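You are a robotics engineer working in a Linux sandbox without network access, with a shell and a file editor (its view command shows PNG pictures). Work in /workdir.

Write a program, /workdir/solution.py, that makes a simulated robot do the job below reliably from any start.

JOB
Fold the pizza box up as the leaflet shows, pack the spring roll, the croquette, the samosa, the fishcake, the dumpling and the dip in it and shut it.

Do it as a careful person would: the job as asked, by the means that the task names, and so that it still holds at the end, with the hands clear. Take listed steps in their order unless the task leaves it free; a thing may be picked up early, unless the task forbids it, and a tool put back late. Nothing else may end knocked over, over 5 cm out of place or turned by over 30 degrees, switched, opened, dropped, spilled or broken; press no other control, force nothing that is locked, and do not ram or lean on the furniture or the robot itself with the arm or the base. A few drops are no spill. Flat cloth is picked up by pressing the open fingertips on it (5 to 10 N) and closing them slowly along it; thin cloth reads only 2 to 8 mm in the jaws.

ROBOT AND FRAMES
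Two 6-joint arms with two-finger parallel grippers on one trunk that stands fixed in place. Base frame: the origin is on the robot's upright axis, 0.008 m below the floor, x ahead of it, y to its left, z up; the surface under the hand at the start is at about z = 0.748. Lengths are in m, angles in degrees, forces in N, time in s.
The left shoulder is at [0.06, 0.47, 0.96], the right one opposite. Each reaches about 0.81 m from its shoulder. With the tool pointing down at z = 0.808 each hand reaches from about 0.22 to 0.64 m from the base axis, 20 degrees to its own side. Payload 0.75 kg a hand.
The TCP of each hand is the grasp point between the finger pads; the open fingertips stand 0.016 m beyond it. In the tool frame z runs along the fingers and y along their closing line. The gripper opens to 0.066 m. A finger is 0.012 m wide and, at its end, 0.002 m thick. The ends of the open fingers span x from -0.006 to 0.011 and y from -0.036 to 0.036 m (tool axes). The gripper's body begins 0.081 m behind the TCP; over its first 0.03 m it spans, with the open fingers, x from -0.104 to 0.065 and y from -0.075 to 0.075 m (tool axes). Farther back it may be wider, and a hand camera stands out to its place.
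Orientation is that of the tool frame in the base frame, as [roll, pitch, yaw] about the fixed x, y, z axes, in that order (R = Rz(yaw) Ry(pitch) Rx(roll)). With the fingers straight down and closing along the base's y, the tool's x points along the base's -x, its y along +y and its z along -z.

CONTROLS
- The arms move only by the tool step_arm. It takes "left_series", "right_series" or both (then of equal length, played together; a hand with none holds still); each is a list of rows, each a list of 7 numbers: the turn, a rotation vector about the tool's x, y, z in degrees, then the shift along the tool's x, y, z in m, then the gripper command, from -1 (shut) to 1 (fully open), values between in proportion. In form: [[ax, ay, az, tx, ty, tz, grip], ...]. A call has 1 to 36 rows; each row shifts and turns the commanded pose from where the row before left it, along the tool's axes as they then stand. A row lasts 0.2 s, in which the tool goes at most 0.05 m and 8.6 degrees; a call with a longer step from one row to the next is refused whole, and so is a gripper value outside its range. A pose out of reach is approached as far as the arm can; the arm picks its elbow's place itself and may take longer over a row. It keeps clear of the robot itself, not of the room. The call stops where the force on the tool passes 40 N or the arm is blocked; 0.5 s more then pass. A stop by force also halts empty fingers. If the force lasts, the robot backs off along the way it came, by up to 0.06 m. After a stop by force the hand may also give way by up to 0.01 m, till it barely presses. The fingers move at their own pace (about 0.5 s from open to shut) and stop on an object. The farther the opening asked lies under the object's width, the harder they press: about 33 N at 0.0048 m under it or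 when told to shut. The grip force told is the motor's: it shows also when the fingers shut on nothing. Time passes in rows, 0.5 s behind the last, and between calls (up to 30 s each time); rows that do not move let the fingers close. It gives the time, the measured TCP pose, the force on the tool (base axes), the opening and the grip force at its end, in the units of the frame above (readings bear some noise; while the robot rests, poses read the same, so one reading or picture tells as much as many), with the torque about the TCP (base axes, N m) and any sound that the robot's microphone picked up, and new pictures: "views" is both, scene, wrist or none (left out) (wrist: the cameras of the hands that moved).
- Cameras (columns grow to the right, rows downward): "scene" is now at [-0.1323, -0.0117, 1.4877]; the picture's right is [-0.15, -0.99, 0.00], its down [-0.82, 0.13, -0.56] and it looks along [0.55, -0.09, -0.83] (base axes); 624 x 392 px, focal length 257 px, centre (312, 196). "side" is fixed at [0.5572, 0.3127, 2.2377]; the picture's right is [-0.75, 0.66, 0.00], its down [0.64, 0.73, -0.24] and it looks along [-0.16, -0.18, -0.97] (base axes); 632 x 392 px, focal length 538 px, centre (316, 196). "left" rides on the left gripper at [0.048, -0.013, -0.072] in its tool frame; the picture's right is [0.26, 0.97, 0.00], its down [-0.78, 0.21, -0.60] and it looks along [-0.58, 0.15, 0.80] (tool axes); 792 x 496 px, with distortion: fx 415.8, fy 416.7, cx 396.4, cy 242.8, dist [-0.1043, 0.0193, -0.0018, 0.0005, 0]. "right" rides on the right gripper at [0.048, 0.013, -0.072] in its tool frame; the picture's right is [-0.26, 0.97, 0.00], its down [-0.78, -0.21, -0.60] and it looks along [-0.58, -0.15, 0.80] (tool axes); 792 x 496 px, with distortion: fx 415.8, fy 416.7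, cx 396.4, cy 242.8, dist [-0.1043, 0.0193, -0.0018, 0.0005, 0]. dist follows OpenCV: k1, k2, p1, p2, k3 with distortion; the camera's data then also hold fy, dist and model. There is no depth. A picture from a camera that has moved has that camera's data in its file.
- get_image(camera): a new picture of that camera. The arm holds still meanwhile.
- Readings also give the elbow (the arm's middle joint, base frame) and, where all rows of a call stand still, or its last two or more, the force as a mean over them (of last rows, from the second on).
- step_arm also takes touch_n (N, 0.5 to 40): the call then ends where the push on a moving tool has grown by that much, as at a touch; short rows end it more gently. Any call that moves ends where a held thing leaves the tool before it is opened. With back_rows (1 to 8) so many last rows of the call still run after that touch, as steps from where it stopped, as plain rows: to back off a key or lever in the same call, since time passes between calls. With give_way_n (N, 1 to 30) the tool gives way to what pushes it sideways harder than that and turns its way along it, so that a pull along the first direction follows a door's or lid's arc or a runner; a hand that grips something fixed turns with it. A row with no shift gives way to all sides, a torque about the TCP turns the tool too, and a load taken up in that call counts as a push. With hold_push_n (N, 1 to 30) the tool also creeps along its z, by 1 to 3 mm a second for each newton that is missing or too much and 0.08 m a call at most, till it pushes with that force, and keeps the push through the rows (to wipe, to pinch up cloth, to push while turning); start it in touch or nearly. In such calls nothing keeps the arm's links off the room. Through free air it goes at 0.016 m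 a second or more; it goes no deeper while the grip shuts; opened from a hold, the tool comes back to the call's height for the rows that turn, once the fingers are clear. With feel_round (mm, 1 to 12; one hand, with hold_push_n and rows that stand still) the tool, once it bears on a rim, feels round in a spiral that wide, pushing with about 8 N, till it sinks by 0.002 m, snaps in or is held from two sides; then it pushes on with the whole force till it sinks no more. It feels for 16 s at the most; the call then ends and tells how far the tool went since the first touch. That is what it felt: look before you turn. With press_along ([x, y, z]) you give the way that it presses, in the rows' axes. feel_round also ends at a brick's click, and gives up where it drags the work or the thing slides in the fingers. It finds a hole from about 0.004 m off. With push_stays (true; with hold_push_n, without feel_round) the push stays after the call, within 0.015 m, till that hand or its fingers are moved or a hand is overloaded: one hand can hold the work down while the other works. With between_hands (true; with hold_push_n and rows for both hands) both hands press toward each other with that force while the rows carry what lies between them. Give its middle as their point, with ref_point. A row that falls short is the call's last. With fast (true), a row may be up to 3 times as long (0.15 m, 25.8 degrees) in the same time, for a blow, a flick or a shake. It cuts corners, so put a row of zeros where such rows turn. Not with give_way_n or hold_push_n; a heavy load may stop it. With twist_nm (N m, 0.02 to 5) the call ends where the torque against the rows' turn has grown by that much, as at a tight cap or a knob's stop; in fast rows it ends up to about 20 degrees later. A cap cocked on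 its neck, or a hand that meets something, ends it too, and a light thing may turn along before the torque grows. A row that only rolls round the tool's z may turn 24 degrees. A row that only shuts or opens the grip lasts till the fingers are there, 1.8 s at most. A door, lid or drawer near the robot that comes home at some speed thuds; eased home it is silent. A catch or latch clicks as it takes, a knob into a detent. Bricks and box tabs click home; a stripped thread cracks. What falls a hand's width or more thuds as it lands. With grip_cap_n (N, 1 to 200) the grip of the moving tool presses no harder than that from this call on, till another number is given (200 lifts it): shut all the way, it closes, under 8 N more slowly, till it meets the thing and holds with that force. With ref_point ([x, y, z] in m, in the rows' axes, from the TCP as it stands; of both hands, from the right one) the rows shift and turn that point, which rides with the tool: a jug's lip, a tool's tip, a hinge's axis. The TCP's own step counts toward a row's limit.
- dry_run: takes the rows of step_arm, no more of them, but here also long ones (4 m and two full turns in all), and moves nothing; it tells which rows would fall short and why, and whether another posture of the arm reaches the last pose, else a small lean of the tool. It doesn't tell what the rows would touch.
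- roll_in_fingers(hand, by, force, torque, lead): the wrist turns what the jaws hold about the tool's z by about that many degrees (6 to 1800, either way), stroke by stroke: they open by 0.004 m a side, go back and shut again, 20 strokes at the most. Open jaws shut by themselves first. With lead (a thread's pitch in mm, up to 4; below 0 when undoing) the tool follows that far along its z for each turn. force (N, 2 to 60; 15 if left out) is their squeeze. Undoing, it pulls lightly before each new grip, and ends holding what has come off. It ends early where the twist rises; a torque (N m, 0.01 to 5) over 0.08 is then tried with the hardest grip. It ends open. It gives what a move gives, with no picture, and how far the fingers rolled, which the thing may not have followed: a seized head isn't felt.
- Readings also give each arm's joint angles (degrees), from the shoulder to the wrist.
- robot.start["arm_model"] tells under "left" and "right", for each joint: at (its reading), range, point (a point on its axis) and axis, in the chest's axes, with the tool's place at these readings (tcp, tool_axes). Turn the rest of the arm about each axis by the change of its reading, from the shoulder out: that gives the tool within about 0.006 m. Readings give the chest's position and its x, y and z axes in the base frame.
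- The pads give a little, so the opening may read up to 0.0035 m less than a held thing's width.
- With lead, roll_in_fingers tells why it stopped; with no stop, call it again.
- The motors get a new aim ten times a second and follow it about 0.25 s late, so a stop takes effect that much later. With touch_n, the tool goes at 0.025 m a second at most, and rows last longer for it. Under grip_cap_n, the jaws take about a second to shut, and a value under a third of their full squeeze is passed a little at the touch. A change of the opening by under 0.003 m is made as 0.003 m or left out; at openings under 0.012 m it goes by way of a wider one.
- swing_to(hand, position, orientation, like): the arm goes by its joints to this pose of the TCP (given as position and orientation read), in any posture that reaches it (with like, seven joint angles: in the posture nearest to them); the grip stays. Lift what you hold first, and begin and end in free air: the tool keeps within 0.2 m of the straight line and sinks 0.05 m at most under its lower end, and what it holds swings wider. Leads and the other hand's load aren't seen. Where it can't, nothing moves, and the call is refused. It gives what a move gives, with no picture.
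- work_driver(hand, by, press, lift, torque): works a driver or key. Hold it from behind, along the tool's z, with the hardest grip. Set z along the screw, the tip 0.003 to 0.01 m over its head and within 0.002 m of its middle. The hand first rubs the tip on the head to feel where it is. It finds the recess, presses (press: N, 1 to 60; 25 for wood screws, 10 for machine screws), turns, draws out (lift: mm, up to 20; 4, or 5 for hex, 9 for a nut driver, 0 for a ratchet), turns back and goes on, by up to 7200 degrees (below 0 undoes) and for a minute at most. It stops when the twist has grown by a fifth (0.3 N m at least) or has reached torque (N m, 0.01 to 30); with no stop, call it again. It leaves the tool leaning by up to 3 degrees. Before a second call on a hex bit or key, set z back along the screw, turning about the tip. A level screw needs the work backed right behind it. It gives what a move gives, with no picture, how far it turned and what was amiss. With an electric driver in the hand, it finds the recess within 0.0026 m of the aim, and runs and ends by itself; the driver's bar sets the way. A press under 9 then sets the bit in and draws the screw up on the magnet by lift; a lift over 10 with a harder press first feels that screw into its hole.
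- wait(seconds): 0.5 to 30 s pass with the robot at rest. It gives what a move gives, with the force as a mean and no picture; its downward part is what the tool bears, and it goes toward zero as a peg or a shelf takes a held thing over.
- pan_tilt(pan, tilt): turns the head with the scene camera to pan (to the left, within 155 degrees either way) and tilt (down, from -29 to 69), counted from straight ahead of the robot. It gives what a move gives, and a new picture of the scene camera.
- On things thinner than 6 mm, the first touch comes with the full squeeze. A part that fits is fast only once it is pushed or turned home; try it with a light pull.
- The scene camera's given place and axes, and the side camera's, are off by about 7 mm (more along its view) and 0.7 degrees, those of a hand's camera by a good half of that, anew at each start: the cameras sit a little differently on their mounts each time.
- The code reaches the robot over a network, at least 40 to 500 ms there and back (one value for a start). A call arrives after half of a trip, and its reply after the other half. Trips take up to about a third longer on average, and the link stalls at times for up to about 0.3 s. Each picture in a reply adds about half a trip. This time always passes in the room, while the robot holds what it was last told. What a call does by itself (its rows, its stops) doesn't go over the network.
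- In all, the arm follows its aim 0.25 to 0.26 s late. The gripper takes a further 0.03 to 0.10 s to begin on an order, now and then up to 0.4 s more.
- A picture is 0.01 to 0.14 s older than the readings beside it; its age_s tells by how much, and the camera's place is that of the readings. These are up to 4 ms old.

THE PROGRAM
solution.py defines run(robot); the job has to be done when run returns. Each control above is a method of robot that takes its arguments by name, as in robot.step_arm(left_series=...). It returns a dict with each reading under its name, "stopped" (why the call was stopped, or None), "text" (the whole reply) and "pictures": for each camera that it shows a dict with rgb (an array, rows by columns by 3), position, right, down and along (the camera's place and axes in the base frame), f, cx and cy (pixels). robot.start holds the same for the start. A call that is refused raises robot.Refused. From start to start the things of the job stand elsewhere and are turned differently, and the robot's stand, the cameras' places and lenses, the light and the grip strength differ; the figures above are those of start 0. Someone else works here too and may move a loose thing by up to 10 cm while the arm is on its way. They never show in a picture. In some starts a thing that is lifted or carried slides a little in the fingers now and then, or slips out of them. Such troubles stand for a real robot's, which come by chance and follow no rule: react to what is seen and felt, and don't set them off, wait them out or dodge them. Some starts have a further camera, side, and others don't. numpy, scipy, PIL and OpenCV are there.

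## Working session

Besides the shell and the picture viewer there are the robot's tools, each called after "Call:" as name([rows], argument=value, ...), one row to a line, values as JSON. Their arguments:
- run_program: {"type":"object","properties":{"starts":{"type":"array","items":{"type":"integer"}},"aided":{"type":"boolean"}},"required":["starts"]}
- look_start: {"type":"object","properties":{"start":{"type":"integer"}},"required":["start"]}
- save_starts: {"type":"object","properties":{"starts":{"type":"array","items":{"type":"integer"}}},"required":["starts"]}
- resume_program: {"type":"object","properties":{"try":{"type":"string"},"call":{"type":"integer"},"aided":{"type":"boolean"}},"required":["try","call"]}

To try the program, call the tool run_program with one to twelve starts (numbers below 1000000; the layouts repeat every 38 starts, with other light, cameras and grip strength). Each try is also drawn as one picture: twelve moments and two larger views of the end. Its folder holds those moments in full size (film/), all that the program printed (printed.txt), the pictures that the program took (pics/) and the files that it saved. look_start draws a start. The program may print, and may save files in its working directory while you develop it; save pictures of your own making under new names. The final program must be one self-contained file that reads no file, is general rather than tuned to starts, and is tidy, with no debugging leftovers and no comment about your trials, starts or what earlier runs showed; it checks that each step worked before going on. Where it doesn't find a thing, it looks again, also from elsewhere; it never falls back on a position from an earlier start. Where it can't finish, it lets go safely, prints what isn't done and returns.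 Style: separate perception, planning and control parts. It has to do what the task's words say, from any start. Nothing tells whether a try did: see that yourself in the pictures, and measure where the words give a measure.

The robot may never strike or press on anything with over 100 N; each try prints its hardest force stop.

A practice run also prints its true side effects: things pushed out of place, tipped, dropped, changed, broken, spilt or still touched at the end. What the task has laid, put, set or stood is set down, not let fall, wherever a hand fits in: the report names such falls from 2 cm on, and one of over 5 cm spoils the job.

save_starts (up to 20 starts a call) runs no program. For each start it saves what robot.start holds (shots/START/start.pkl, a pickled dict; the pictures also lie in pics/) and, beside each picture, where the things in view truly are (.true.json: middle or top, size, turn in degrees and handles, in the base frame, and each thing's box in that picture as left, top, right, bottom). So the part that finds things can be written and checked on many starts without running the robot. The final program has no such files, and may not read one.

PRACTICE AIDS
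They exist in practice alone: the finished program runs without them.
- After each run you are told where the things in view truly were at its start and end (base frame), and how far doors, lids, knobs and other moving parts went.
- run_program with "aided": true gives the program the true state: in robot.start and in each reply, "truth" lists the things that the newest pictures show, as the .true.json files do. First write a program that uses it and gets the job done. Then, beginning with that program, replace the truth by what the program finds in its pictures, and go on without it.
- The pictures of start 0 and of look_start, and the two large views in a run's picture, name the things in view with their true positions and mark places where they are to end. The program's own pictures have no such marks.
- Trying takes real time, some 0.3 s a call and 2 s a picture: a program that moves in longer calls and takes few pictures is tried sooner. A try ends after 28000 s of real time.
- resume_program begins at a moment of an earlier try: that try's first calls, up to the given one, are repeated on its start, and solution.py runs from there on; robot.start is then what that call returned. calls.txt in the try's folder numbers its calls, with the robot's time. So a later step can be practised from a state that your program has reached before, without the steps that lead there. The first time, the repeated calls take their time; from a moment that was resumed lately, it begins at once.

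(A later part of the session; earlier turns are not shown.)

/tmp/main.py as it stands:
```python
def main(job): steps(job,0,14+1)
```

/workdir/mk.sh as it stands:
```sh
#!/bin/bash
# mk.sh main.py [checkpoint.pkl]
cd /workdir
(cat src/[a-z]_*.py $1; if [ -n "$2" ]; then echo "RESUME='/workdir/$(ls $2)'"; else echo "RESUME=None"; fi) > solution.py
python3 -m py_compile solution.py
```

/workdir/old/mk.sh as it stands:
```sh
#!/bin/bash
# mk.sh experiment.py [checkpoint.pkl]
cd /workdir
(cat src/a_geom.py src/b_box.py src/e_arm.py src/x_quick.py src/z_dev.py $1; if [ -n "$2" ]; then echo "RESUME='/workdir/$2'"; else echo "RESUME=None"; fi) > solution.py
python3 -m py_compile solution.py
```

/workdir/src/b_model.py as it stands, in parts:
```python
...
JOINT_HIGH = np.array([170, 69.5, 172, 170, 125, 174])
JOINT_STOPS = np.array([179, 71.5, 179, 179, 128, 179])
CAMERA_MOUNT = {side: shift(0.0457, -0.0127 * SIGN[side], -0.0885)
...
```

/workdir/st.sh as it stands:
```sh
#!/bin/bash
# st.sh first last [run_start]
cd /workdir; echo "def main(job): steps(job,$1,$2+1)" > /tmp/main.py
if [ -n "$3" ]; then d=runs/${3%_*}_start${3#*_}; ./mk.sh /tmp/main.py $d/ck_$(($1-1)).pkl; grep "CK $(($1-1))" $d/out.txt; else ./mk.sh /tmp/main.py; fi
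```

```bash
cd /workdir && cat src/h_lid.py src/i_food.py src/j_shut.py src/y_run.py src/z_dev.py
```

```text
# ===========================================================================
# Control: the lid
# ===========================================================================

def near_present(box, names, within):
    return {name: (max(box.angles[name] - within, 0), box.angles[name] + within) for name in names}


def rounded_angles(box, names):
    return [5 * round(box.angles[name] / 5) for name in names]


def leave_lid(bench, way):
    """The hand behind the back wall goes out from under the lid, which sinks after it."""
    arm, pose = bench.arms[way.side], partial(way.pose, bench.box)
    arm.stay(2, push=0)
    arm.move(pose(0.2, 0.036, -48), pose(0.3, 0.045, -52), metres=0.012, gap=0)
    arm.move(pose(0.38, 0.1, -45))
    bench.expect({"back wall": 40, "lid": 20})
    bench.stand_back(arm)


def raise_back_wall(bench):
    """The lid's crease is the softer one, so the fingers have to push on the back wall itself."""
    for _ in bends(bench, "back wall", 17):
        angles = rounded_angles(bench.box, LID)
        way, _ = bench.get_ready(back_wall_task(*angles))
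        arm, pose = bench.arms[way.side], partial(way.pose, bench.box)
        path, push = pose(*np.transpose(behind_lid(*angles))), pose(*np.transpose(BACK_WALL_PUSH))
        bench.doubt = dict.fromkeys(BACK, (0, 70))
        if sum(angles[:2]) < 10:
            bench.slip_under(arm, pose([0.415, 0.388], 0.005, -42), -HALF_LENGTH, 9)
        arm.move(*path[1:-1], gap=0, squeeze=10)
        snap('left','scene') #DBG
        bench.slip_under(arm, [path[-1], *push[:2]], -HALF_LENGTH, 12)
        snap('left','scene') #DBG
        arm.move(*push[2:], metres=0.006)
        arm.stay(push=-5 * bench.box.frame[:3, 1], finger=0)
        bench.rig.wait(25)
        snap('left','scene') #DBG
        leave_lid(bench, way)


def fold_wings(bench):
    for name in WINGS:
        for _ in bends(bench, name, 86):
            raise_back_wall(bench)
            way, _ = bench.get_ready(wing_task(name, *rounded_angles(bench.box, (*BACK, name))))
            bench.doubt = near_present(bench.box, BACK, 16) | {name: (0, 130)}
            twist(bench, way, name, bench.box, 30)


def fold_flap(bench):
    for _ in bends(bench, "lid flap", 62):
        raise_back_wall(bench)
        way, _ = bench.get_ready(flap_task(*rounded_angles(bench.box, LID)))
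        arm, box = bench.arms[way.side], bench.box

        def lead(*states):
            wall, lid, flap = np.vstack([np.linspace(*pair, 10) for pair in zip(states, states[1:])]).T
            arm.move(*way.pose(lid_at(box, wall, lid), flap))

        bench.doubt = dict.fromkeys(BACK, (0, 60)) | {"lid flap": (0, 120)}
        arm.move(*way.pose(box, box.angles["lid flap"], back=[0.04, 0]), gap=way.gap)
        arm.settle()
        arm.grip_card()
        lead([box.angles[name] for name in LID], *FLAP_FOLD[:2])
        bench.rig.wait(30)
        snap('left','scene') #DBG
        lead(*FLAP_FOLD[1:])
        arm.let_go(way.gap)
        arm.back_off(0.06)
        bench.expect(dict(zip(LID, (30, 10, 75))))
        bench.look(arm)


# ===========================================================================
# Control: packing
# ===========================================================================

FOOD_SQUEEZE = 4  # N; soft food keeps a dent from 7 N on


def bring_box_near(bench):
    raise_back_wall(bench)
    bench.release_hold()
    tasks = [closing_task(*rounded_angles(bench.box, LID)), *[reach_task(food.slot) for food in reversed(FOODS.values())]]
    bench.move_box(tasks)


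def sight_food(bench, arm, name):
    """Finds a food precisely from close above; tells whether it lies where it was thought to, else forgets its place."""
    world = bench.world
    expected, period = world.foods.pop(name), FOODS[name].period
    found = find_foods(bench.rig.views([arm.side]), [name], place(expected), 0, expected[2, 3], world.solids()).get(name)
    if found is None or np.linalg.norm(place(found) - place(expected)) > 0.02:
        return False
    turned = (yaw_of(found) - yaw_of(expected) + period / 2) % period - period / 2
    world.foods[name] = flat_pose(*place(found), yaw_of(expected) + turned)
    return abs(turned) < 12


def seek_food(bench, name):
    """Looks over the board, the box and the table round them, from more and more places, till the food is found."""
    world, arm = bench.world, bench.arms["right"]
    bench.rest(bench.arms["left"])
    ends = apply(world.board, [(0, -0.08, 0), (0, 0.08, 0)])
    middle = (place(world.board) + place(bench.box.frame)) / 2
    search = partial(find_foods, middle=middle, reach=0.33, height=world.table_height + BOARD_HEIGHT / 2)
    stances, views = [arm.joints], bench.rig.views(HANDS)
    for targets in [middle], ends, [place(bench.box.frame), middle], [*ends, place(bench.box.frame)]:
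        for target in targets:
            for q in most_varied(bench.planner.viewpoints(arm.side, [target], 0.3, (-35, -15, 5)), stances, 1):
                stances.append(q)
                bench.travel(arm, forward(arm.side, q), FULL_GAP)
                views += bench.rig.views([arm.side])
        found = search(views, [name], solids=world.solids())
        if found:
            break
    found = found or search(views, FOODS, solids=bench.box.solids)
    world.foods |= {food: world.on_surface(frame) for food, frame in found.items()}
    if name not in found:
        raise Setback(f"the {name} was not found")


def pick(arm, name, pose):
    """Takes a food softly; tells whether it sits well in the jaws."""
    arm.move(pose @ shift(z=-0.04), gap=width_of(name) + 0.018)
    arm.settle()
    arm.move(pose, metres=0.008)
    dbg('pick lag',mm(place(arm.hand)-place(pose))) #DBG
    if place(arm.hand)[2] < place(pose)[2] + 0.007:
        arm.settle(0.002)
        arm.stay(4, gap=0, squeeze=FOOD_SQUEEZE)
        arm.shut(FOOD_SQUEEZE)
        fsnap(arm,name) #DBG
        if -0.004 < arm.gap - FOODS[name].gap < 0.008:
            return True
    arm.let_go(width_of(name) + 0.018)
    arm.back_off(0.07)
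    return False


def set_down(arm, pose):
    arm.move(shift(z=0.012) @ pose, metres=0.012)
    arm.settle(0.003)
    arm.move(shift(z=0.001) @ pose, metres=0.004)
    dbg('place lag',mm(place(arm.hand)-place(arm.aim)),'g%.1f'%(arm.gap*1e3)) #DBG
    arm.carrying = False
    arm.stay(4, gap=arm.gap + 0.012)
    arm.back_off(0.055, metres=0.012)
    arm.move(pose @ FOOD_HOVER, gap=FULL_GAP)


def carry(world, arm, name, stage):
    """Takes the held food to the stage's goal; if it slips out or the arm is held up, its place is left unknown."""
    start = world.foods.pop(name)
    path = carry_path(world, start, stage.goal) @ stage.grip
    arm.carrying = True
    try:
        arm.move(*path, shift(z=0.024) @ stage.goal @ stage.grip, degrees=6)
        set_down(arm, stage.goal @ stage.grip)
        world.foods[name] = stage.goal
    except Setback:
        arm.carrying = False
        arm.move(*[shift(z=path[0, 2, 3] - arm.aim[2, 3]) @ arm.aim] * 5)
        if abs(arm.gap - FOODS[name].gap) < 0.008:
            arm.move(path[0])
            set_down(arm, start @ stage.grip)


def pack(bench, name):
    world = bench.world

    def is_packed():
        return name in world.foods and FoodPlanner(bench.planner, name).is_home()

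    for _ in attempts(is_packed, f"the {name} did not get into the box", 8):
        if name not in world.foods:
            seek_food(bench, name)
            continue
        stage = FoodPlanner(bench.planner, name).next_stage()
        dbg('stage',name,stage.side,'tilt',round(np.degrees(np.arccos(-stage.grip[2,2]))),'merit %.2f'%stage.merit,mm(place(world.foods[name])),'->',mm(place(stage.goal))) #DBG
        arm = bench.arms[stage.side]
        bench.rest(bench.arms[OTHER[stage.side]])
        bench.travel(arm, world.foods[name] @ stage.grip @ FOOD_HOVER, FULL_GAP)
        if sight_food(bench, arm, name) and pick(arm, name, world.foods[name] @ stage.grip):
            carry(world, arm, name, stage)
            if name in world.foods:
                sight_food(bench, arm, name)
            bench.look(arm)


# ===========================================================================
# Control: shutting the box
# ===========================================================================

def push_lid_over(bench, push, stop):
    """While the box is stopped from the front, one finger stands the back wall up and the other one tips the lid.

    Tells whether the wings went in; if not, the lid is let back.
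    """
    pusher, stopper = bench.arms[push.side], bench.arms[stop.side]
    pose, backward = partial(push.pose, bench.box), bench.box.frame[:3, 1]
    stops = stop.pose(bench.box, *np.transpose(BOX_STOP))
    bench.travel(stopper, stops[0], 0)
    stopper.move(stops[1])
    stopper.settle()
    stopper.move(stops[2], metres=0.005)
    bench.doubt = dict.fromkeys(BACK, (0, 70))
    pusher.move(*pose(*np.transpose(behind_lid(*rounded_angles(bench.box, LID))))[1:-1], gap=0, squeeze=200)
    pusher.settle()
    snap('left','scene') #DBG
    pusher.move(pose(0.185, 0.006, -48), *pose(*np.transpose(BACK_WALL_PUSH))[:-1], metres=0.008)
    stopper.stay(2, push=3 * backward, finger=0)
    snap('left','scene') #DBG
    for share in np.linspace(0, 1, 5)[1:]:
        key = np.add(np.multiply(BACK_WALL_PUSH[-2], 1 - share), np.multiply(LID_PUSH[0], share))
        pusher.move(*[pose(*key, -share * FULL_GAP / 2)] * 2, gap=share * FULL_GAP)
        snap('left','scene') #DBG
    path = pose(*np.transpose(LID_PUSH), -FULL_GAP / 2)
    pusher.move(path[1], metres=0.003, push=-4 * backward, finger=pusher.finger_toward(-Z))
    snap('left','scene') #DBG
    pusher.move(path[2], degrees=2)
    snap('left','scene') #DBG
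    pusher.move(path[3], degrees=1, push=0)
    dbg('pusher lag',mm(pusher.lag)) #DBG
    stopper.stay(2, push=0)
    stopper.move(stops[1], stops[0] @ shift(z=-0.02))
    if pusher.lag < 0.012:
        stopper.move(stop.pose(bench.box, *tuck_key(*FLAP_TUCK[0])) @ shift(z=-0.03), gap=FULL_GAP)
        bench.expect({"back wall": 90, "lid": 64})
        bench.doubt = {"lid": (25, 80)}
        bench.look(stopper, roam=False)
        if bench.box.angles["lid"] > 50:
            return True
    pusher.move(path[1], path[0], degrees=4)
    bench.doubt = dict.fromkeys(BACK, (0, 70)) | dict.fromkeys((*WINGS, "lid flap"), (40, 110))
    leave_lid(bench, push)
    return False


def tuck_flap(bench, way):
    """One finger brings the lid down while the other keeps the flap inside the front wall."""
    arm = bench.arms[way.side]
    for i, (lid, lean, gap) in enumerate(FLAP_TUCK):
        arm.move(*[way.pose(bench.box, *tuck_key(lid, lean, gap))] * 3, gap=gap, squeeze=200, metres=0.005, degrees=3)
        if i == 0:
            arm.settle()
        snap('right','scene') #DBG


def press_lid_home(bench, way):
    arm = bench.arms[way.side]
    arm.move(way.pose(bench.box, *tuck_key(*LID_HOME)), metres=0.005, degrees=3, gap=LID_HOME[2])
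    arm.press(-6 * Z, arm.finger_toward(Z))
    bench.rig.wait(30)
    snap('right','scene') #DBG
    arm.stay(2, push=0)
    arm.back_off(0.09, metres=0.008)


def lid_opening(box):
    return 180 - sum(box.angles[name] for name in BACK)


def shut_box(bench):
    for _ in attempts(lambda: lid_opening(bench.box) < 3.3, "the lid does not stay shut"):
        ranges = {"back wall": (40, 92), "lid": (20, 96)}
        if lid_opening(bench.box) < 12:  # the flap is still inside
            stop, = bench.get_ready(lid_press_task())
            bench.doubt = ranges
            press_lid_home(bench, stop)
        else:
            push, stop = bench.get_ready(closing_task(*rounded_angles(bench.box, LID)))
            if not push_lid_over(bench, push, stop):
                fold_wings(bench)
                bring_box_near(bench)
                continue
            bench.doubt = ranges
            tuck_flap(bench, stop)
            press_lid_home(bench, stop)
            bench.arms[push.side].back_off(0.08, metres=0.01)
        bench.expect(dict.fromkeys(LID + WINGS, 90))
        bench.stand_back(bench.arms[stop.side])


# ===========================================================================
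# Control: the whole job
# ===========================================================================

STEPS = [("find the things", Bench.survey), ("fold the sides up", fold_sides), ("fold the ears in", fold_ears),
         ("roll the front wall over", fold_front), ("raise the back wall", raise_back_wall),
         ("fold the wings in", fold_wings), ("fold the lid flap in", fold_flap),
         ("bring the box to the board", bring_box_near),
         *[(f"pack the {name}", partial(pack, name=name)) for name in FOODS], ("shut the box", shut_box)]


def see_through(bench, text, step):
    """Does a step; after a setback the hands let go, look again and try anew. Tells whether the step got done."""
    for looker in None, *HANDS, *HANDS, "left":
        try:
            if step is Bench.survey:
                bench.rest_arms()
            elif looker:
                bench.stand_back(bench.arms[looker])
            step(bench)
            return True
        except (Setback, ValueError) as setback:
            print(f"Trying to {text}: {setback}")
            exc(setback) #DBG
            bench.let_go()
    return False


def run(robot):
    bench = Bench(robot)
    for done, (text, step) in enumerate(STEPS):
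        if not see_through(bench, text, step):
            with suppress(Setback):
                bench.rest_arms()
            print("Not done: " + "; ".join(text for text, _ in STEPS[done:]))
            return
    print("The box is folded, packed and shut.")

# ---- development harness ----
import pickle, builtins, time, traceback, sys
np.set_printoptions(precision=3, suppress=True, linewidth=200)
class Log:
    def __init__(s,robot):
        s.robot=robot; s.log=[]; s.start=robot.start; s.Refused=robot.Refused; s.T={}; s.age={}; s.add('start',{},robot.start)
    def add(s,n,k,r):
        s.log.append((n,k,{a:(b if a!='pictures' else {c:{x:y for x,y in p.items() if x!='rgb'} for c,p in b.items()}) for a,b in r.items() if a!='text'}))
        for c,p in r.get('pictures',{}).items():
            p['file']='c%04d_%s.jpg'%(s.n(),c); cv2.imwrite(p['file'],p['rgb'][...,::-1],[cv2.IMWRITE_JPEG_QUALITY,95,cv2.IMWRITE_JPEG_SAMPLING_FACTOR,cv2.IMWRITE_JPEG_SAMPLING_FACTOR_444])
        if n=='step_arm': s.T={}
        for t in r.get('truth',[]) if r.get('pictures') else []: s.T[t['name'].replace('pizza box ','').replace('left','near').replace('right','far').replace('lid wing','wing')]=t
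        if r.get('stopped'): dbg('STOPPED',r['stopped'][:110])
        if r.get('heard'): dbg('HEARD',r['heard'])
        for a in r:
            if 'leant' in a or 'out of reach' in a: dbg('NOTE',a,r[a])
    def n(s): return len(s.log)-1+CALL0
    def __getattr__(s,n):
        if n.startswith('__'): raise AttributeError(n)
        def f(**k):
            r=getattr(s.robot,n)(**k); s.add(n,k,r); return r
        return f
def dbg(*a): builtins.print('[%d]'%LOG.n() if LOG else '',*a,file=OUT or sys.stdout,flush=True)
def short(n): return ''.join(w[0] for w in n.split())+('g' if 'wing' in n else '')
def mm(v): return ' '.join(str(int(round(1e3*x))) for x in np.ravel(v))
class _P(pickle.Pickler):
    def persistent_id(s,o):
        if o is LOG and o is not None: return 'LOG'
        if (isinstance(o,type) or type(o) is type(dbg)) and globals().get(o.__name__) is o and o.__module__==Log.__module__: return o.__name__
class _U(pickle.Unpickler):
    def persistent_load(s,i): return globals()[i]
def dump(name,state):
    with open(name,'wb') as f: _P(f).dump(state)
def load(name): return _U(open(name,'rb')).load()
def checkpoint(name,state): dump('ck_%s.pkl'%name.replace(' ','_'),(LOG.n(),state)); dbg('CK',name,'t=%d real=%d'%(state.rig.reply['clock'],time.time()-T0))
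def light(v): return dict(camera=v.camera,joints=v.joints,gaps=v.gaps,picture={k:x for k,x in v.picture.items() if k!='rgb'})
def box_report(b,names=()):
    T=LOG.T; t=T.get('pizza box'); s='box %s y%.1f'%(mm(place(b.frame)[:2]),yaw_of(b.frame))
    if t: s+=' err %s %.1f t%g'%(mm(place(b.frame)-t['centre']),yaw_of(b.frame)-t['yaw'],t['tilt'])
    for n in PANELS:
        tv=T.get(n,{}).get('now')
        if n in names or (tv is not None and abs(tv-b.angles[n])>6): s+=' %s%s=%d'%('' if n in names else '!',short(n),round(b.angles[n]))+('' if tv is None else '/%d'%round(tv))
    return s
def snap(*cams):
    if 'truth' not in LOG.start: return
    for c in cams: r=LOG.get_image(camera=c)
    t=LOG.T.get('pizza box'); R=[x for n,k,x in LOG.log if 'clock' in x and 'left_wrist_force' in x][-1]; h=cams[0]
    dbg('snap',*([mm(t['centre']),'y%g t%g'%(t['yaw'],t['tilt'])] if t else []),*['%s%d'%(short(n),round(LOG.T[n]['now'])) for n in PANELS if n in LOG.T and abs(LOG.T[n]['now'])>1],'F%d,%d,%d g%.1f'%(*R[h+'_wrist_force'],R[h+'_finger_gap']*1e3))
def fsnap(arm,name):
    if 'truth' not in LOG.start: return
    LOG.get_image(camera=arm.side); t=LOG.T.get(name); dbg('  ',name,*([mm(t['centre']),'y%g t%g'%(t['yaw'],t['tilt']),'in hand',mm(apply(inverse(arm.hand),t['centre']))] if t else []),'g%.1f f%.1f'%(arm.gap*1e3,arm.rig.reply[arm.side+'_finger_force']))
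LOOKS=[]; FLOOKS=[]
def _foods(r,views,names,middle,reach,height,solids=()):
    a=(middle,reach,height,solids)
    FLOOKS.append(dict(views=[light(v) for v in views],names=list(names),args=a,truth=dict(LOG.T),result=r)); dump('flooks.pkl',FLOOKS); T=LOG.T
    dbg('foods',len(FLOOKS)-1,*[n[:3]+'%d'%(100*SCORES.get(n,0))+(':none' if n not in r else ':?' if n not in T else ':'+mm((place(r[n])-T[n]['centre'])[:2]).replace(' ',',')) for n in names])
def wrap(owner,name,after):
    get,put=(owner.__getitem__,owner.__setitem__) if isinstance(owner,dict) else (partial(getattr,owner),partial(setattr,owner)); f=get(name)
    def g(*a,**k):
        try: r=f(*a,**k)
        except Setback as e:
            if LOG: after(e,*a,**k)
            raise
        if LOG: after(r,*a,**k)
        return r
    put(name,g)
def _track(r,views,world,ranges,*a,**k):
    bad=isinstance(r,Setback); LOOKS.append(dict(n=LOG.n(),views=[light(v) for v in views],frame=world.box.frame,angles=world.box.angles,ranges=ranges,truth=dict(LOG.T),result=None if bad else (r.frame,r.angles)))
    dbg('look',len(LOOKS)-1,*(('FAIL',r,box_report(world.box,ranges)) if bad else (box_report(r,ranges),)))
def _survey(r,b):
    if isinstance(r,Setback): return
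    c=b.rig.calibration; T={t['name']:t for n,k,x in LOG.log for t in x.get('truth',[])}; LOG.T={'pizza box':T['pizza box']} if T else {}
    dbg('survey',box_report(b.box),'leaf',mm(place(b.world.leaflet)[:2]),round(yaw_of(b.world.leaflet)),'off',*[o.round(1) for o in c.offsets.values()],*[n[:2]+(str(round(1e3*np.linalg.norm((place(F)-T[n]['centre'])[:2]))) if n in T else '') for n,F in b.world.foods.items()])
def _cal(r,views,*a): dump('survey.pkl',[light(v) for v in views])
wrap(globals(),'find_foods',_foods); wrap(globals(),'track_box',_track); wrap(globals(),'calibrate',_cal); wrap(globals(),'find_things',_cal); wrap(Bench,'survey',_survey)
def wayname(w): return w.side[0]+str([round(float(x),3) if not isinstance(x,str) else short(x) for x in w.pose.args]+[float(x) for x in w.pose.keywords.values()]).replace(' ','').replace("'",'').replace('.0,',',').replace('.0]',']')
wrap(Planner,'find_move',lambda r,*a:dbg('MOVE',*((r,) if isinstance(r,Setback) else (wayname(r[0]),'to',mm(place(r[1][-1])[:2]),round(yaw_of(r[1][-1]))))))
wrap(Bench,'get_ready',lambda r,*a:isinstance(r,Setback) or dbg('ready',*[wayname(w) for w in r]))
wrap(Arm,'grip_card',lambda r,a:0.0012<a.gap<0.003 or dbg('grip gap',a.gap))
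STEPS[0]=(STEPS[0][0],Bench.survey)
def exc(e): dbg('EXC',[(f.name,f.lineno) for f in traceback.extract_tb(e.__traceback__) if f.name not in('g','run','main','steps','see_through')],repr(e))
def steps(job,a,b=99):
    for i,(text,action) in list(enumerate(STEPS))[a:b]:
        if not see_through(job,text,action): dbg('GAVE UP',text); job.rest_arms(); return
        checkpoint(str(i),job); save(job)
def save(job): pickle.dump(LOG.log,open('log.pkl','wb')); dump('looks.pkl',(job.rig.calibration,job.world,LOOKS))
LOG=OUT=None; CALL0=0; T0=time.time()
def run(robot):
    global LOG,OUT,CALL0,T0
    OUT=open('out.txt','w'); LOG=Log(robot); T0=time.time()
    if RESUME: CALL0,job=load(RESUME)
    else: job=Bench(LOG)
    try: main(job)
    except Exception as e: exc(e)
    finally: save(job); checkpoint('end',job)
```

```bash
cd /workdir && sed -i 's/JOINT_STOPS = np.array(\[179, 71.5, 179, 179, 128, 179\])/JOINT_STOPS = np.array([174.5, 69.8, 177, 174.5, 125.7, 174.5])/' src/b_model.py && grep -n JOINT_STOPS src/b_model.py && cat src/d_plan.py
```

```text
18:JOINT_STOPS = np.array([174.5, 69.8, 177, 174.5, 125.7, 174.5])
# ===========================================================================
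# Planning: hand poses against the box
# ===========================================================================
# A spin of 1 or -1 picks one of the two ways round that the hand can take the same grip.

def pry_pose(name, along, skew, spin, box, inside, height, lean, gap):
    """One fingertip stands so far inside a crease; the other reaches out over the panel and is raised by the lean."""
    return (Box(box.frame).crease(name, 0) @ shift(-inside, along, height) @ turn(-Y, lean) @ turn(Z, skew) @ shift(gap / 2)
            @ axes(-Z, spin * Y))


def grip_pose(name, along, pitch, spin, box, angle, radius, back=0.0):
    """The jaws lie on both faces of a panel folded by the angle; the fingers point at the crease, less the pitch.

    Where a wing is folded far, the hand leans away from the lid to leave the inner finger room.
    """
    lean = np.interp(angle, (120, 165), (0, -18 * np.sign(along) * (name in WINGS)))
    return box.crease(name, angle) @ shift(radius, along) @ turn(X, lean) @ turn(Z, pitch) @ shift(back) @ axes(-X, spin * Y)


def poke_pose(x, roll, box, y, z, lean, offset=0.0):
    """The hand leans toward the front about a point of the box frame; the jaws' middle lies the offset behind it."""
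    return box.frame @ shift(x, y, z) @ turn(X, lean) @ shift(y=offset) @ turn(Z, roll) @ DOWN


def lid_point(wall, lid, reach):
    """y and z, in the box frame, of a point on the lid's outer face at a distance from its crease."""
    return place(BLANK.folded({"back wall": wall}).crease("lid", lid) @ shift(reach, 0, -CARD))[..., 1:].T


SIGHT = 18  # degrees off the fingers' direction at which a hand's camera has its clearest view


def viewpoint(target, heading, tilt, distance):
    """Hand pose from which its camera looks at the target."""
    return (shift(*target) @ turn(Z, heading) @ turn(-Y, tilt + SIGHT) @ shift(z=distance) @ turn(Y, SIGHT) @ DOWN
            @ shift(*-place(CAMERA_MOUNT["left"]) * (1, 0, 1)))


def rest_poses(side, target):
    """Hand poses out of the other arm's way, with the target in sight."""
    spots = SHOULDER[side] + np.array([(0.23, -0.04, 0.08), (0.21, -0.04, 0.17), (0.16, 0.13, 0.17)]) * (1, SIGN[side], 1)
    x, y, z = (target - spots - 0.09 * Z).T
    heading, tilt = np.degrees([np.arctan2(y, x), np.arctan2(np.hypot(x, y), -z)])
    return flat_pose(*spots.T, heading) @ turn(-Y, np.clip(tilt - SIGHT, 0, 35)) @ DOWN


def survey_poses(side, variant):
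    spots = {"left": [(0.3, 0.2, 0), (0.34, 0.28, 60), (0.3, 0.42, 0), (0.34, 0.45, -90)],
             "right": [(0.26, -0.16, 0), (0.29, -0.35, 40), (0.39, -0.36, 90)]}
    x, y, yaw = np.transpose(spots[side])
    return flat_pose(x, y, 1.04 + 0.012 * variant, yaw + 6 * variant) @ DOWN


# ===========================================================================
# Planning: the ways in which each piece of work can be done
# ===========================================================================
# A task is a list of options. An option is a tuple of ways that are all needed, the working hand's first.

BLANK = Box(SAME)
TRAY = BLANK.folded(dict.fromkeys(SIDES + EARS + FRONT, 90))
PRESS_DEPTH = 0.02  # how far below the fingertips the command of a pressing hand lies


class Way:
    """One hand's part in a task.

    It has a pose function and, in the box frame, key poses (the first in free air), points that the card sweeps,
    and points that need the table under them.
    A hand that holds the box still does so at the second key pose, pressing down with some newtons.
    """

    def __init__(self, side, pose, keys, gap, cost=0.0, sweep=(), footing=(), press=0):
        self.side, self.pose, self.keys, self.gap, self.cost, self.press = side, pose, np.array(keys), gap, cost, press
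        self.sweep, self.footing = np.reshape(sweep, (-1, 3)), np.reshape(footing, (-1, 3))


def sweep_of(box, name, angles):
    """Points that the card passes through as a crease is folded."""
    return np.vstack([apply(box.folded({name: np.array(angles)}).panel_frame(part), at_height(PANELS[part].outline, 0))
                      .reshape(-1, 3) for part in carried_by([name])])


def side_by_side(works, holds):
    """Those pairs of a working and a holding way whose hands keep clear of each other."""
    def apart(work, hold):
        spans = hand_balls(work.keys, work.gap)[:, :, None] - hand_balls(hold.keys[1], hold.gap)
        return (np.linalg.norm(spans, axis=-1) - HAND_BALLS[:, 3] - HAND_BALLS[:, 3:]).min()

    return [(work, hold) for work, hold in product(works, holds) if work.side != hold.side and apart(work, hold) > 0.015]


@cache
def pry_task(name, alongs=(0, -0.04, 0.04, -0.07, 0.07), skew=0):
    options = []
    for side, along, spin in product(HANDS, alongs, (1, -1)):
        pose = partial(pry_pose, name, along, skew, spin)
        keys = [pose(BLANK, *key, FULL_GAP) for key in
                ((-0.02, 0.095, -8), (0.012, 0.05, -5), (0.012, -0.008, -5), (0.012, -PRESS_DEPTH, 0), (0.012, -PRESS_DEPTH, 30))]
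        pin = place(pose(BLANK, 0.012, 0, 0, 0))
        options.append((Way(side, pose, keys, FULL_GAP, 2 * abs(along), sweep_of(BLANK, name, [30]), pin),))
    return options


def ear_root_task(ear):
    """Ways to pry a side up at the root of an ear, whose raised edge gives the finger a better hold.

    The hand stands askew, so that its other finger keeps out of the slit beside the ear.
    """
    side = PANELS[ear].parent
    end = PANELS[ear].crease[:3, 0] @ PANELS[side].crease[:3, 1]
    return pry_task(side, (0.1 * end,), 9 * end)


@cache
def ear_lift_task(side):
    return [lift + pry for ear in EARS if PANELS[ear].parent == side
            for lift, pry in product(pry_task(ear, (0,)), ear_root_task(ear))]


@cache
def side_fold_task(name):
    options = []
    for side, along, pitch, spin in product(HANDS, (0, -0.05, 0.05), (0, -20, 20), (1, -1)):
        pose = partial(grip_pose, name, along, pitch, spin)
        keys = [*shift(0.015 * SIGN[name.split()[0]]) @ pose(BLANK, 90, [0.075, 0.008]), *pose(BLANK, [75, 110, OVERFOLD[name]], 0.03)]
        options.append((Way(side, pose, keys, FULL_GAP, abs(along) + abs(pitch) / 200),))
    return options


@cache
def carry_ways(name):
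    ways = []
    for side, along, pitch, spin in product(HANDS, (0, -0.05, 0.05), (0, -30, 30), (1, -1)):
        pose = partial(grip_pose, name, along, pitch, spin)
        ways.append(Way(side, pose, pose(BLANK, 88, 0.025, [0.055, 0]), 0.045, abs(along) + abs(pitch) / 300))
    return ways


@cache
def pin_ways():
    """Ways to hold the blank still by pressing on a part that lies flat."""
    ways = []
    for side, y, lean in (("right", -0.125, 50), ("right", -0.135, 30), ("right", -0.19, 45), ("right", -0.2, 25),
                          ("left", 0.2, -25), ("left", 0.3, 0)):
        for x, roll in product((-0.07, 0, 0.07), (0, 90, 180, 270)):
            pose = partial(poke_pose, x, roll, y=y, lean=lean)
            ways.append(Way(side, pose, pose(BLANK, z=[0.05, CARD, -0.01]), 0.0, footing=(x, y, 0), press=8))
    return ways


OVERFOLD = dict.fromkeys(SIDES, 143) | dict.fromkeys(EARS, 160) | dict.fromkeys(WINGS, 172)


def twist_ways(box, name, start, sides, radius, height, slants):
    """Ways to grip an upright panel from above, at a height over the middle of its crease, and turn it."""
    up = PANELS[name].crease[:3, 1] @ PANELS[PANELS[name].parent].crease[:3, 0]
    ways = []
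    for side, (rank, slant), spin in product(sides, enumerate(slants), (1, -1)):
        pose = partial(grip_pose, name, up * height, up * (90 - slant), spin, radius=radius)
        keys = [pose(box, start, back=0.045), *pose(box, np.linspace(start, OVERFOLD[name], 7))]
        ways.append(Way(side, pose, keys, 0.035, rank / 20))
    return ways


@cache
def ear_task(name, start=0):
    return side_by_side(twist_ways(TRAY, name, start, HANDS, 0.04, 0.005, [0]), pin_ways())


def poke_ways(side, xs, rolls, keys, gap, sweep=(), footing=()):
    poses = [partial(poke_pose, x, roll) for x, roll in product(xs, rolls)]
    return [Way(side, pose, [pose(BLANK, *key) for key in keys], gap, 2 * abs(pose.args[0] - xs[0]), sweep, footing)
            for pose in poses]


@cache
def slide_ways():
    keys = [(0.07, 0.07, 0), (0.07, -0.008, 0)]
    return [way for side in HANDS
            for way in poke_ways(side, (0, -0.04, 0.04), (0, 180), keys, FULL_GAP, footing=(-0.04, 0.1, 0))]


def standing_sides(box):
    return [name for name in SIDES if box.angles[name] > 40]


def moving_ways(box):
    """Ways to take the box by a side, clear of the lid; while no side stands, to press on the blank."""
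    lid = [solid for name, solid in zip(PANELS, box.placed(SAME).solids) if name in carried_by(["lid"])]
    return [way for name in standing_sides(box) for way in carry_ways(name)
            if min((solid.distance(hand_balls(way.keys, way.gap)) - HAND_BALLS[:, 3]).min() for solid in lid) > 0.01
            ] or slide_ways()


def hold_ways(side, name, ys, pitches, press):
    """Ways to hold the tray down by a side, the hand leaning toward the front by the pitch."""
    ways, s = [], SIGN[name.split()[0]]
    for y, pitch, spin in product(ys, pitches, (1, -1)):
        pose = partial(grip_pose, name, y * s, -pitch * s, spin)
        keys = [*pose(BLANK, 90, 0.03, [0.08, 0]), pose(BLANK, 90, 0.015)]
        ways.append(Way(side, pose, keys, 0.04, abs(y - ys[0]) + abs(pitch - pitches[0]) / 200, press=press))
    return ways


WALL_TOP_EDGE = -0.1003  # y of the crease above the inner wall


@cache
def front_task():
    """The right hand rolls the front over while the left one holds the tray; then the left one pinches and presses it home."""
    options = []
    for name, roll in zip(SIDES, (0, 180)):
        x = 0.068 * SIGN[name.split()[0]]
        wedges = poke_ways("right", [x], [roll], [(-0.228, 0.06, 30), (-0.222, 0.005, 32), (-0.207, 0.005, 38),
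                                                  (-0.071, 0.053, 43, -0.026), (-0.102, 0.035, 40)], 0.0)
        pinches = poke_ways("left", [-x], [roll], [(-0.087, 0.085, 0), (-0.103, 0.006, 0)], 0.055)
        presses = poke_ways("left", (0, -0.04, 0.04), (90, 270), [(WALL_TOP_EDGE, 0.085, 0), (WALL_TOP_EDGE, 0.03, 0)], 0.0)
        options += product(wedges, hold_ways("left", name, (0.04, 0), (0, -20, -35), 12), pinches, presses)
    return options


@cache
def tray_ways():
    return [way for name in SIDES for way in hold_ways("right", name, [-0.05], (35, 25, 45), 15)]


def lid_at(box, wall, lid):
    return box.folded({"back wall": wall, "lid": lid})


def behind_lid(wall, lid, flap):
    """y, z and lean of shut fingers that get under the lid's edge, stand it up and go down behind it."""
    edge = PANELS["lid"].width + PANELS["lid flap"].width * max(np.cos(np.radians(flap)), 0)
    totals = np.linspace(max(wall + lid - 8, 2), max(wall + lid - 8, 93), 10)
    y, z = lid_point(wall, totals - wall, np.linspace(edge - 0.016, 0.185, 10))
    leans = np.interp(totals, (0, 25), (-42, -60))
    crease_y, crease_z = lid_point(wall, 90, 0)
    return [(y[0] + 0.04, max(z[0] + 0.02, 0.07), leans[0]), *zip(y, z, leans),
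            (crease_y - 0.003, crease_z + 0.06, -60), (crease_y + 0.022, 0.035, -55), (0.185, 0.005, -48)]


BACK_WALL_PUSH = [(0.138, 0.005, -48), (0.137, 0.02, -48), (0.123, 0.032, -48), (0.11, 0.036, -48)]


def back_wall_ways(wall, lid, flap, xs=(0, -0.05, 0.05), more_keys=()):
    keys = [*behind_lid(wall, lid, flap), *BACK_WALL_PUSH, *more_keys]
    return poke_ways("left", xs, (0, 180), keys[:1] + keys[1:11:3] + keys[11:], 0.0,
                     sweep_of(TRAY.folded({"back wall": wall, "lid flap": flap}), "lid", np.linspace(lid, 90 - wall, 8)))


@cache
def back_wall_task(wall=0, lid=0, flap=0):
    return list(product(back_wall_ways(wall, lid, flap), tray_ways()))


@cache
def wing_task(name, wall=35, lid=5, start=0):
    return list(product(twist_ways(lid_at(TRAY, wall, lid), name, start, ["left"], 0.037, 0.054, (15, 10, 5, 0, -10)),
                        tray_ways()))


FLAP_FOLD = [(18, 22, 90), (18, 22, 125), (18, 22, 90), (25, 33, 78)]  # angles of back wall, lid and flap


@cache
def flap_task(wall=35, lid=5, flap=0):
    wall, lid, flap = np.transpose([(wall, lid, flap)] * 2 + FLAP_FOLD + FLAP_FOLD[-1:])
    works = []
    for along, pitch, spin in product((0, -0.04, 0.04), (0, -15, 15), (1, -1)):
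        pose = partial(grip_pose, "lid flap", along, pitch, spin, radius=0.025)
        keys = pose(lid_at(TRAY, wall, lid), flap, back=np.r_[0.045, np.zeros(len(flap) - 2), 0.045])
        works.append(Way("left", pose, keys, 0.05, 2 * abs(along) + abs(pitch) / 150))
    return list(product(works, tray_ways()))


LID_PUSH = [(0.123, 0.034, -70), (0.11, 0.036, -68), (0.11, 0.036, -36), (0.11, 0.036, -34)]  # the lower of the open fingers
BOX_STOP = [(-0.135, 0.1, 50), (-0.122, 0.042, 50), (-0.112, 0.042, 50)]
FLAP_TUCK = [(58, 25, 0.062), (74, 25, 0.062), (75, 32, 0.036), (83.5, 33, 0.03), (84, 15, 0.032), (84.5, 15, 0.06)]
LID_HOME = (90, 20, 0.06)


def tuck_key(lid, lean, gap):
    """One fingertip lies on the lid, at that angle, near its edge; the other hangs over the edge, before the flap."""
    return *lid_point(90, lid, 0.172), lean, -gap / 2


@cache
def closing_task(wall=30, lid=5, flap=75):
    """The left hand pushes the lid over from behind while the right one stops the box and then tucks the flap in."""
    pushes = back_wall_ways(wall, lid, flap, [0], [(*key, -FULL_GAP / 2) for key in LID_PUSH])
    tucks = [tuck_key(*key) for key in (*FLAP_TUCK, LID_HOME)]
    return list(product(pushes, poke_ways("right", [0], (0, 180), BOX_STOP + tucks, 0.0)))


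@cache
def lid_press_task():
    return [(way,) for way in poke_ways("right", [0], (0, 180), [tuck_key(*FLAP_TUCK[0]), tuck_key(*LID_HOME)], FULL_GAP)]


@cache
def reach_task(slot):
    """The right hand, which can get at the foods, gets to a place in the box."""
    poses = [flat_pose(*slot, [0.08, 0.01], yaw) @ turn(-Y, 25) @ DOWN for yaw in (60, 90, 120)]
    return [(Way("right", None, keys, 0.05),) for keys in poses]


def folds_left(box):
    """The folding tasks that the box still needs, in their order."""
    needs = [(task(name), name, angle) for name in SIDES
             for task, angle in ((ear_lift_task, 7), (pry_task, 40), (side_fold_task, 68))]
    needs += [(ear_task(name), name, 60) for name in EARS]
    needs += [(front_task(), "front wall", 70), (back_wall_task(), "lid", 15)]
    needs += [(wing_task(name), name, 60) for name in WINGS] + [(flap_task(), "lid flap", 60)]
    return [task for task, name, angle in needs if box.angles[name] < angle]


# ===========================================================================
# Planning: choosing ways, places for the box and routes for the arms
# ===========================================================================

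def joint_margin(q):
    return np.minimum(q - JOINT_LOW, JOINT_HIGH - q).min(-1)


def joint_line(start, goal):
    return np.linspace(start, goal, int(np.max(abs(goal - start) / (3.5, 3.5, 5, 6, 6, 6))) + 2)[1:]


EASILY, BARELY = 0.12, -0.15  # merits that will do: as a rule, and where there is no better place


class Planner:
    """Rates poses by their ease: 1 with room to spare, 0 at the limit of the joints or of the free space."""

    def __init__(self, world, calibration):
        self.world, self.calibration = world, calibration

    def things(self):
        """What stands on the table besides the box, each with the distance to keep from it."""
        world = self.world
        return [(LEAFLET.at(world.leaflet), 0.015), (BOARD.at(world.board), 0.004)] + [
            (FOOD_SOLIDS[name].at(frame), 0.006) for name, frame in world.foods.items()]

    @staticmethod
    def clearance(balls, things):
        """How much room an arm has to spare; its upper arm may come near the robot's body."""
        lower = len(BALL_RADII) - len(LINK_SHARES)
        spare = [(solid.distance(balls) - BALL_RADII).min(-1) - margin for solid, margin in things]
        spare += [(solid.distance(balls) - BALL_RADII)[..., :lower].min(-1) - 0.016 for solid in ROBOT_BODY]
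        return np.min(spare, axis=0)

    def ease(self, side, poses, gap, things):
        q = joints_for(side, poses)
        balls = arm_balls(side, q, gap)
        lowest = (balls[..., 2] - BALL_RADII)[..., 2 * len(FINGER_BALLS):].min(-1)
        room = np.minimum(self.clearance(balls, things), lowest - np.minimum(self.world.table_height, poses[..., 2, 3]))
        return np.minimum(np.minimum(joint_margin(q - self.calibration.offsets[side]) / 10, 1), room / 0.02)

    def on_map(self, layer, points):
        return map_coordinates(self.world.table_map[layer], np.moveaxis(TABLE_GRID.cells(points), -1, 0), order=1, cval=-1)

    def card_room(self, points):
        """How far the card is from touching something."""
        solids = [*ROBOT_BODY, LEAFLET.at(self.world.leaflet), BOARD.at(self.world.board @ shift(z=0.02))]
        return np.min([solid.distance(points).min(-1) for solid in solids], axis=0)

    def way_ease(self, way, frames):
        poses = frames[:, None] @ way.keys
        q = joints_for(way.side, poses)
        ease = np.minimum(joint_margin(q - self.calibration.offsets[way.side]).min(1) / 10, 1)
        ease[abs(np.diff(q, axis=1)).max((1, 2)) > 170] = -1
        able = ease > BARELY
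        if able.any():
            poses = poses[able]
            limits = [self.ease(way.side, poses, way.gap, self.things()).min(1)]
            limits += list((self.on_map(0, apply(frames[able], way.footing)).T - 0.006) / 0.02)
            if len(way.sweep):
                limits.append((self.card_room(apply(frames[able], way.sweep)) - 0.004) / 0.015)
            ease[able] = np.min(limits, axis=0)
        return ease

    def rate(self, task, frames):
        """The merit of each option with the box at each frame; it is negative where the option can't be done."""
        eases = {way: self.way_ease(way, frames) for way in set().union(*task)}
        return np.array([np.min([eases[way] for way in option], axis=0) * (1 - sum(way.cost for way in option))
                         for option in task])

    def choose(self, task, held=None, least=EASILY):
        """The best option with the box where it is, if possible one that keeps the held way; None without any."""
        merits = self.rate(task, self.world.box.frame[None])[:, 0]
        best = np.argmax(merits + [held in option and merit > 0.2 for option, merit in zip(task, merits)])
        return task[best] if merits[best] > least else None

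    def sides_in_order(self):
        """The side that is begun or easier to get at comes first; the far one if the blank has to be moved anyway."""
        def readiness(name):
            merits = [self.rate(task(name), box.frame[None]).max() for task in (ear_lift_task, pry_task)]
            return box.angles[name] // 7 + max(min(merits), EASILY + 0.01 * (name == "far side"))

        box = self.world.box
        return sorted(SIDES, key=readiness, reverse=True)

    def box_room(self, frames):
        """How much room the box has to spare at each frame."""
        box = self.world.box.placed(SAME)
        rim = np.flatnonzero(RIM_PARTS < len(PANELS))[::4]
        outline = np.vstack([moved(box.frames[RIM_PARTS[rim]], RIM_POINTS[rim]), sweep_of(box, "floor", [0])])
        outline = apply(frames, outline[(abs(outline[:, 0]) > 0.09) | (abs(outline[:, 1]) > 0.1)])
        floor = apply(frames, at_height(0.8 * PANELS["floor"].outline, 0))
        return np.min([self.card_room(outline) - 0.012, self.on_map(1, outline).min(-1) - 0.012,
                       self.on_map(0, floor).min(-1)], axis=0)

    def place_scores(self, tasks, frames, least):
        """A place has to serve the first task, and is the better the more of the following ones it serves too."""
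        room, scores = self.box_room(frames), 0
        merit = np.where(room > 0, 0.5 + room / 0.02, -1)
        for rank, task in enumerate(tasks):
            able = merit > least
            if able.any():
                merit[able] = np.minimum(merit[able], self.rate(task, frames[able]).max(0))
            scores += np.where(merit > least, np.minimum(merit, 0.7) * (1 if rank else 3), 0 if rank else -np.inf)
        return scores

    def good_places(self, tasks, spacing, least):
        """Steps in x, y and yaw to places for the tasks, the best and nearest first."""
        now = self.world.box.frame
        yaws = np.arange(-48, 49, spacing * 640) if standing_sides(self.world.box) else yaw_of(now)
        x, y, yaw = np.reshape(np.meshgrid(np.arange(0.25, 0.6, spacing), np.arange(-0.1, 0.45, 0.0125), yaws), (3, -1))
        frames = flat_pose(x, y, now[2, 3], yaw)
        steps = np.column_stack([x - now[0, 3], y - now[1, 3], yaw - yaw_of(now)])
        scores = -2 * np.hypot(steps[:, 0], steps[:, 1]) - abs(steps[:, 2]) / 200
        scores += np.concatenate([self.place_scores(tasks, frames[i:i + 1000], least) for i in range(0, len(frames), 1000)])
        return steps[np.argsort(-scores)[:min(np.isfinite(scores).sum(), 100)]]

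    def find_move(self, tasks):
        """The way to move the box to a good place for the tasks, and its frames on the way there."""
        now, ways = self.world.box.frame, moving_ways(self.world.box)
        even = np.linspace(0, 1, 11)
        early, late = np.minimum(2 * even, 1), np.maximum(2 * even - 1, 0)
        timings = [(even, even, even), *product((late, early), (early, late), (even, early, late))]
        for spacing, least in (0.0125, EASILY), (0.00625, BARELY):
            for step, timing in product(self.good_places(tasks, spacing, least + 0.1), timings):
                dx, dy, turned = step[:, None] * timing
                path = shift(dx, dy) @ now @ turn(Z, turned)
                room = self.box_room(path)
                if room.min() > min(room[0], -0.002) - 0.002:
                    merits = self.rate([(way,) for way in ways], path).min(1)
                    if merits.max() > least:
                        return ways[merits.argmax()], path
        raise Setback("there is no place to which the box can be moved for the next step")

    def route(self, side, start, goal, gap, other_balls):
        """Joint angles from start to goal that keep the arm clear of everything."""
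        table = Solid(np.array([[0, 0, 1, -self.world.table_height]]))
        things = [(solid, 0) for solid in [table, *self.world.box.solids, *[solid for solid, _ in self.things()]]]

        def room(q):
            balls = arm_balls(side, q, gap)
            spans = cdist(balls.reshape(-1, 3), other_balls).reshape(*balls.shape[:-1], -1)
            return np.minimum(self.clearance(balls, things), ((spans - BALL_RADII).min(-1) - BALL_RADII).min(-1))

        ends = np.array([start, goal])
        end_room = room(ends).min()
        if room(joint_line(start, goal)).min() > min(0.03, end_room - 0.001):
            return joint_line(start, goal)
        hands = forward(side, ends)
        away = shift(*0.1 * unit((place(hands) - place(self.world.box.frame)) * (1, 1, 0)).T)
        raised = [*shift(z=[0.03, 0.07, 0.12, 0.2, 0.3])[:, None] @ hands, *shift(z=[0.02, 0.2])[:, None] @ away @ hands,
                  hands @ shift(z=-0.07)]
        raised = joints_for(side, np.concatenate(raised))
        drawn_in = [np.r_[q[0], bend, q[3:]] for q in ends for bend in ((-20, 90), (-10, 60), (-25, 120))]
        nodes = np.vstack([ends, raised[joint_margin(raised) > 0], drawn_in])
        costs, least = np.zeros((2, len(nodes), len(nodes)))
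        for i, j in combinations(range(len(nodes)), 2):
            rooms = room(joint_line(nodes[i], nodes[j]))
            costs[i, j] = np.sum(1 + (np.maximum(0.04 - rooms, 0) / 0.012) ** 4)
            least[i, j] = least[j, i] = rooms.min()
        _, toward_goal = shortest_path(costs, directed=False, indices=1, return_predecessors=True)
        path, node = [], 0
        while node != 1:
            if least[node, toward_goal[node]] < min(0.004, end_room) - 0.003:
                raise Setback(f"the {side} arm has no free route")
            path += list(joint_line(nodes[node], nodes[toward_goal[node]]))
            node = toward_goal[node]
        return path

    def rest_pose(self, side):
        poses = rest_poses(side, place(self.world.box.frame))
        things = self.things() + [(solid, 0.01) for solid in self.world.box.solids]
        return poses[np.minimum(self.ease(side, poses, FULL_GAP, things), 0.5).argmax()]

    def viewpoints(self, side, targets, distance, tilts=(-15, 5, 25)):
        """Joint angles at which a hand's camera looks at one of the targets from free space."""
        heading, tilt = np.reshape(np.meshgrid(np.arange(0, 360, 30), tilts), (2, -1))
        poses = np.concatenate([viewpoint(target, heading, tilt, distance) for target in targets])
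        things = self.things() + [(solid, 0.02) for solid in self.world.box.solids]
        return joints_for(side, poses[self.ease(side, poses, FULL_GAP, things) > 0.9])


def most_varied(stances, taken, count):
    """Picks joint angles that differ as much as can be from those taken and from each other."""
    picked = []
    while len(picked) < min(count, len(stances)):
        weights = np.array([1.5, 1.5, 1, 1.5, 1.5, 0.5])
        picked.append(stances[cdist(stances * weights, (taken + picked) * weights).min(1).argmax()])
    return picked
```

```bash
cd /workdir && ./st.sh 0 14 && nproc && free -g
```

```text
2
               total        used        free      shared  buff/cache   available
Mem:               3           0           3           0           0           3
Swap:              0           0           0
```

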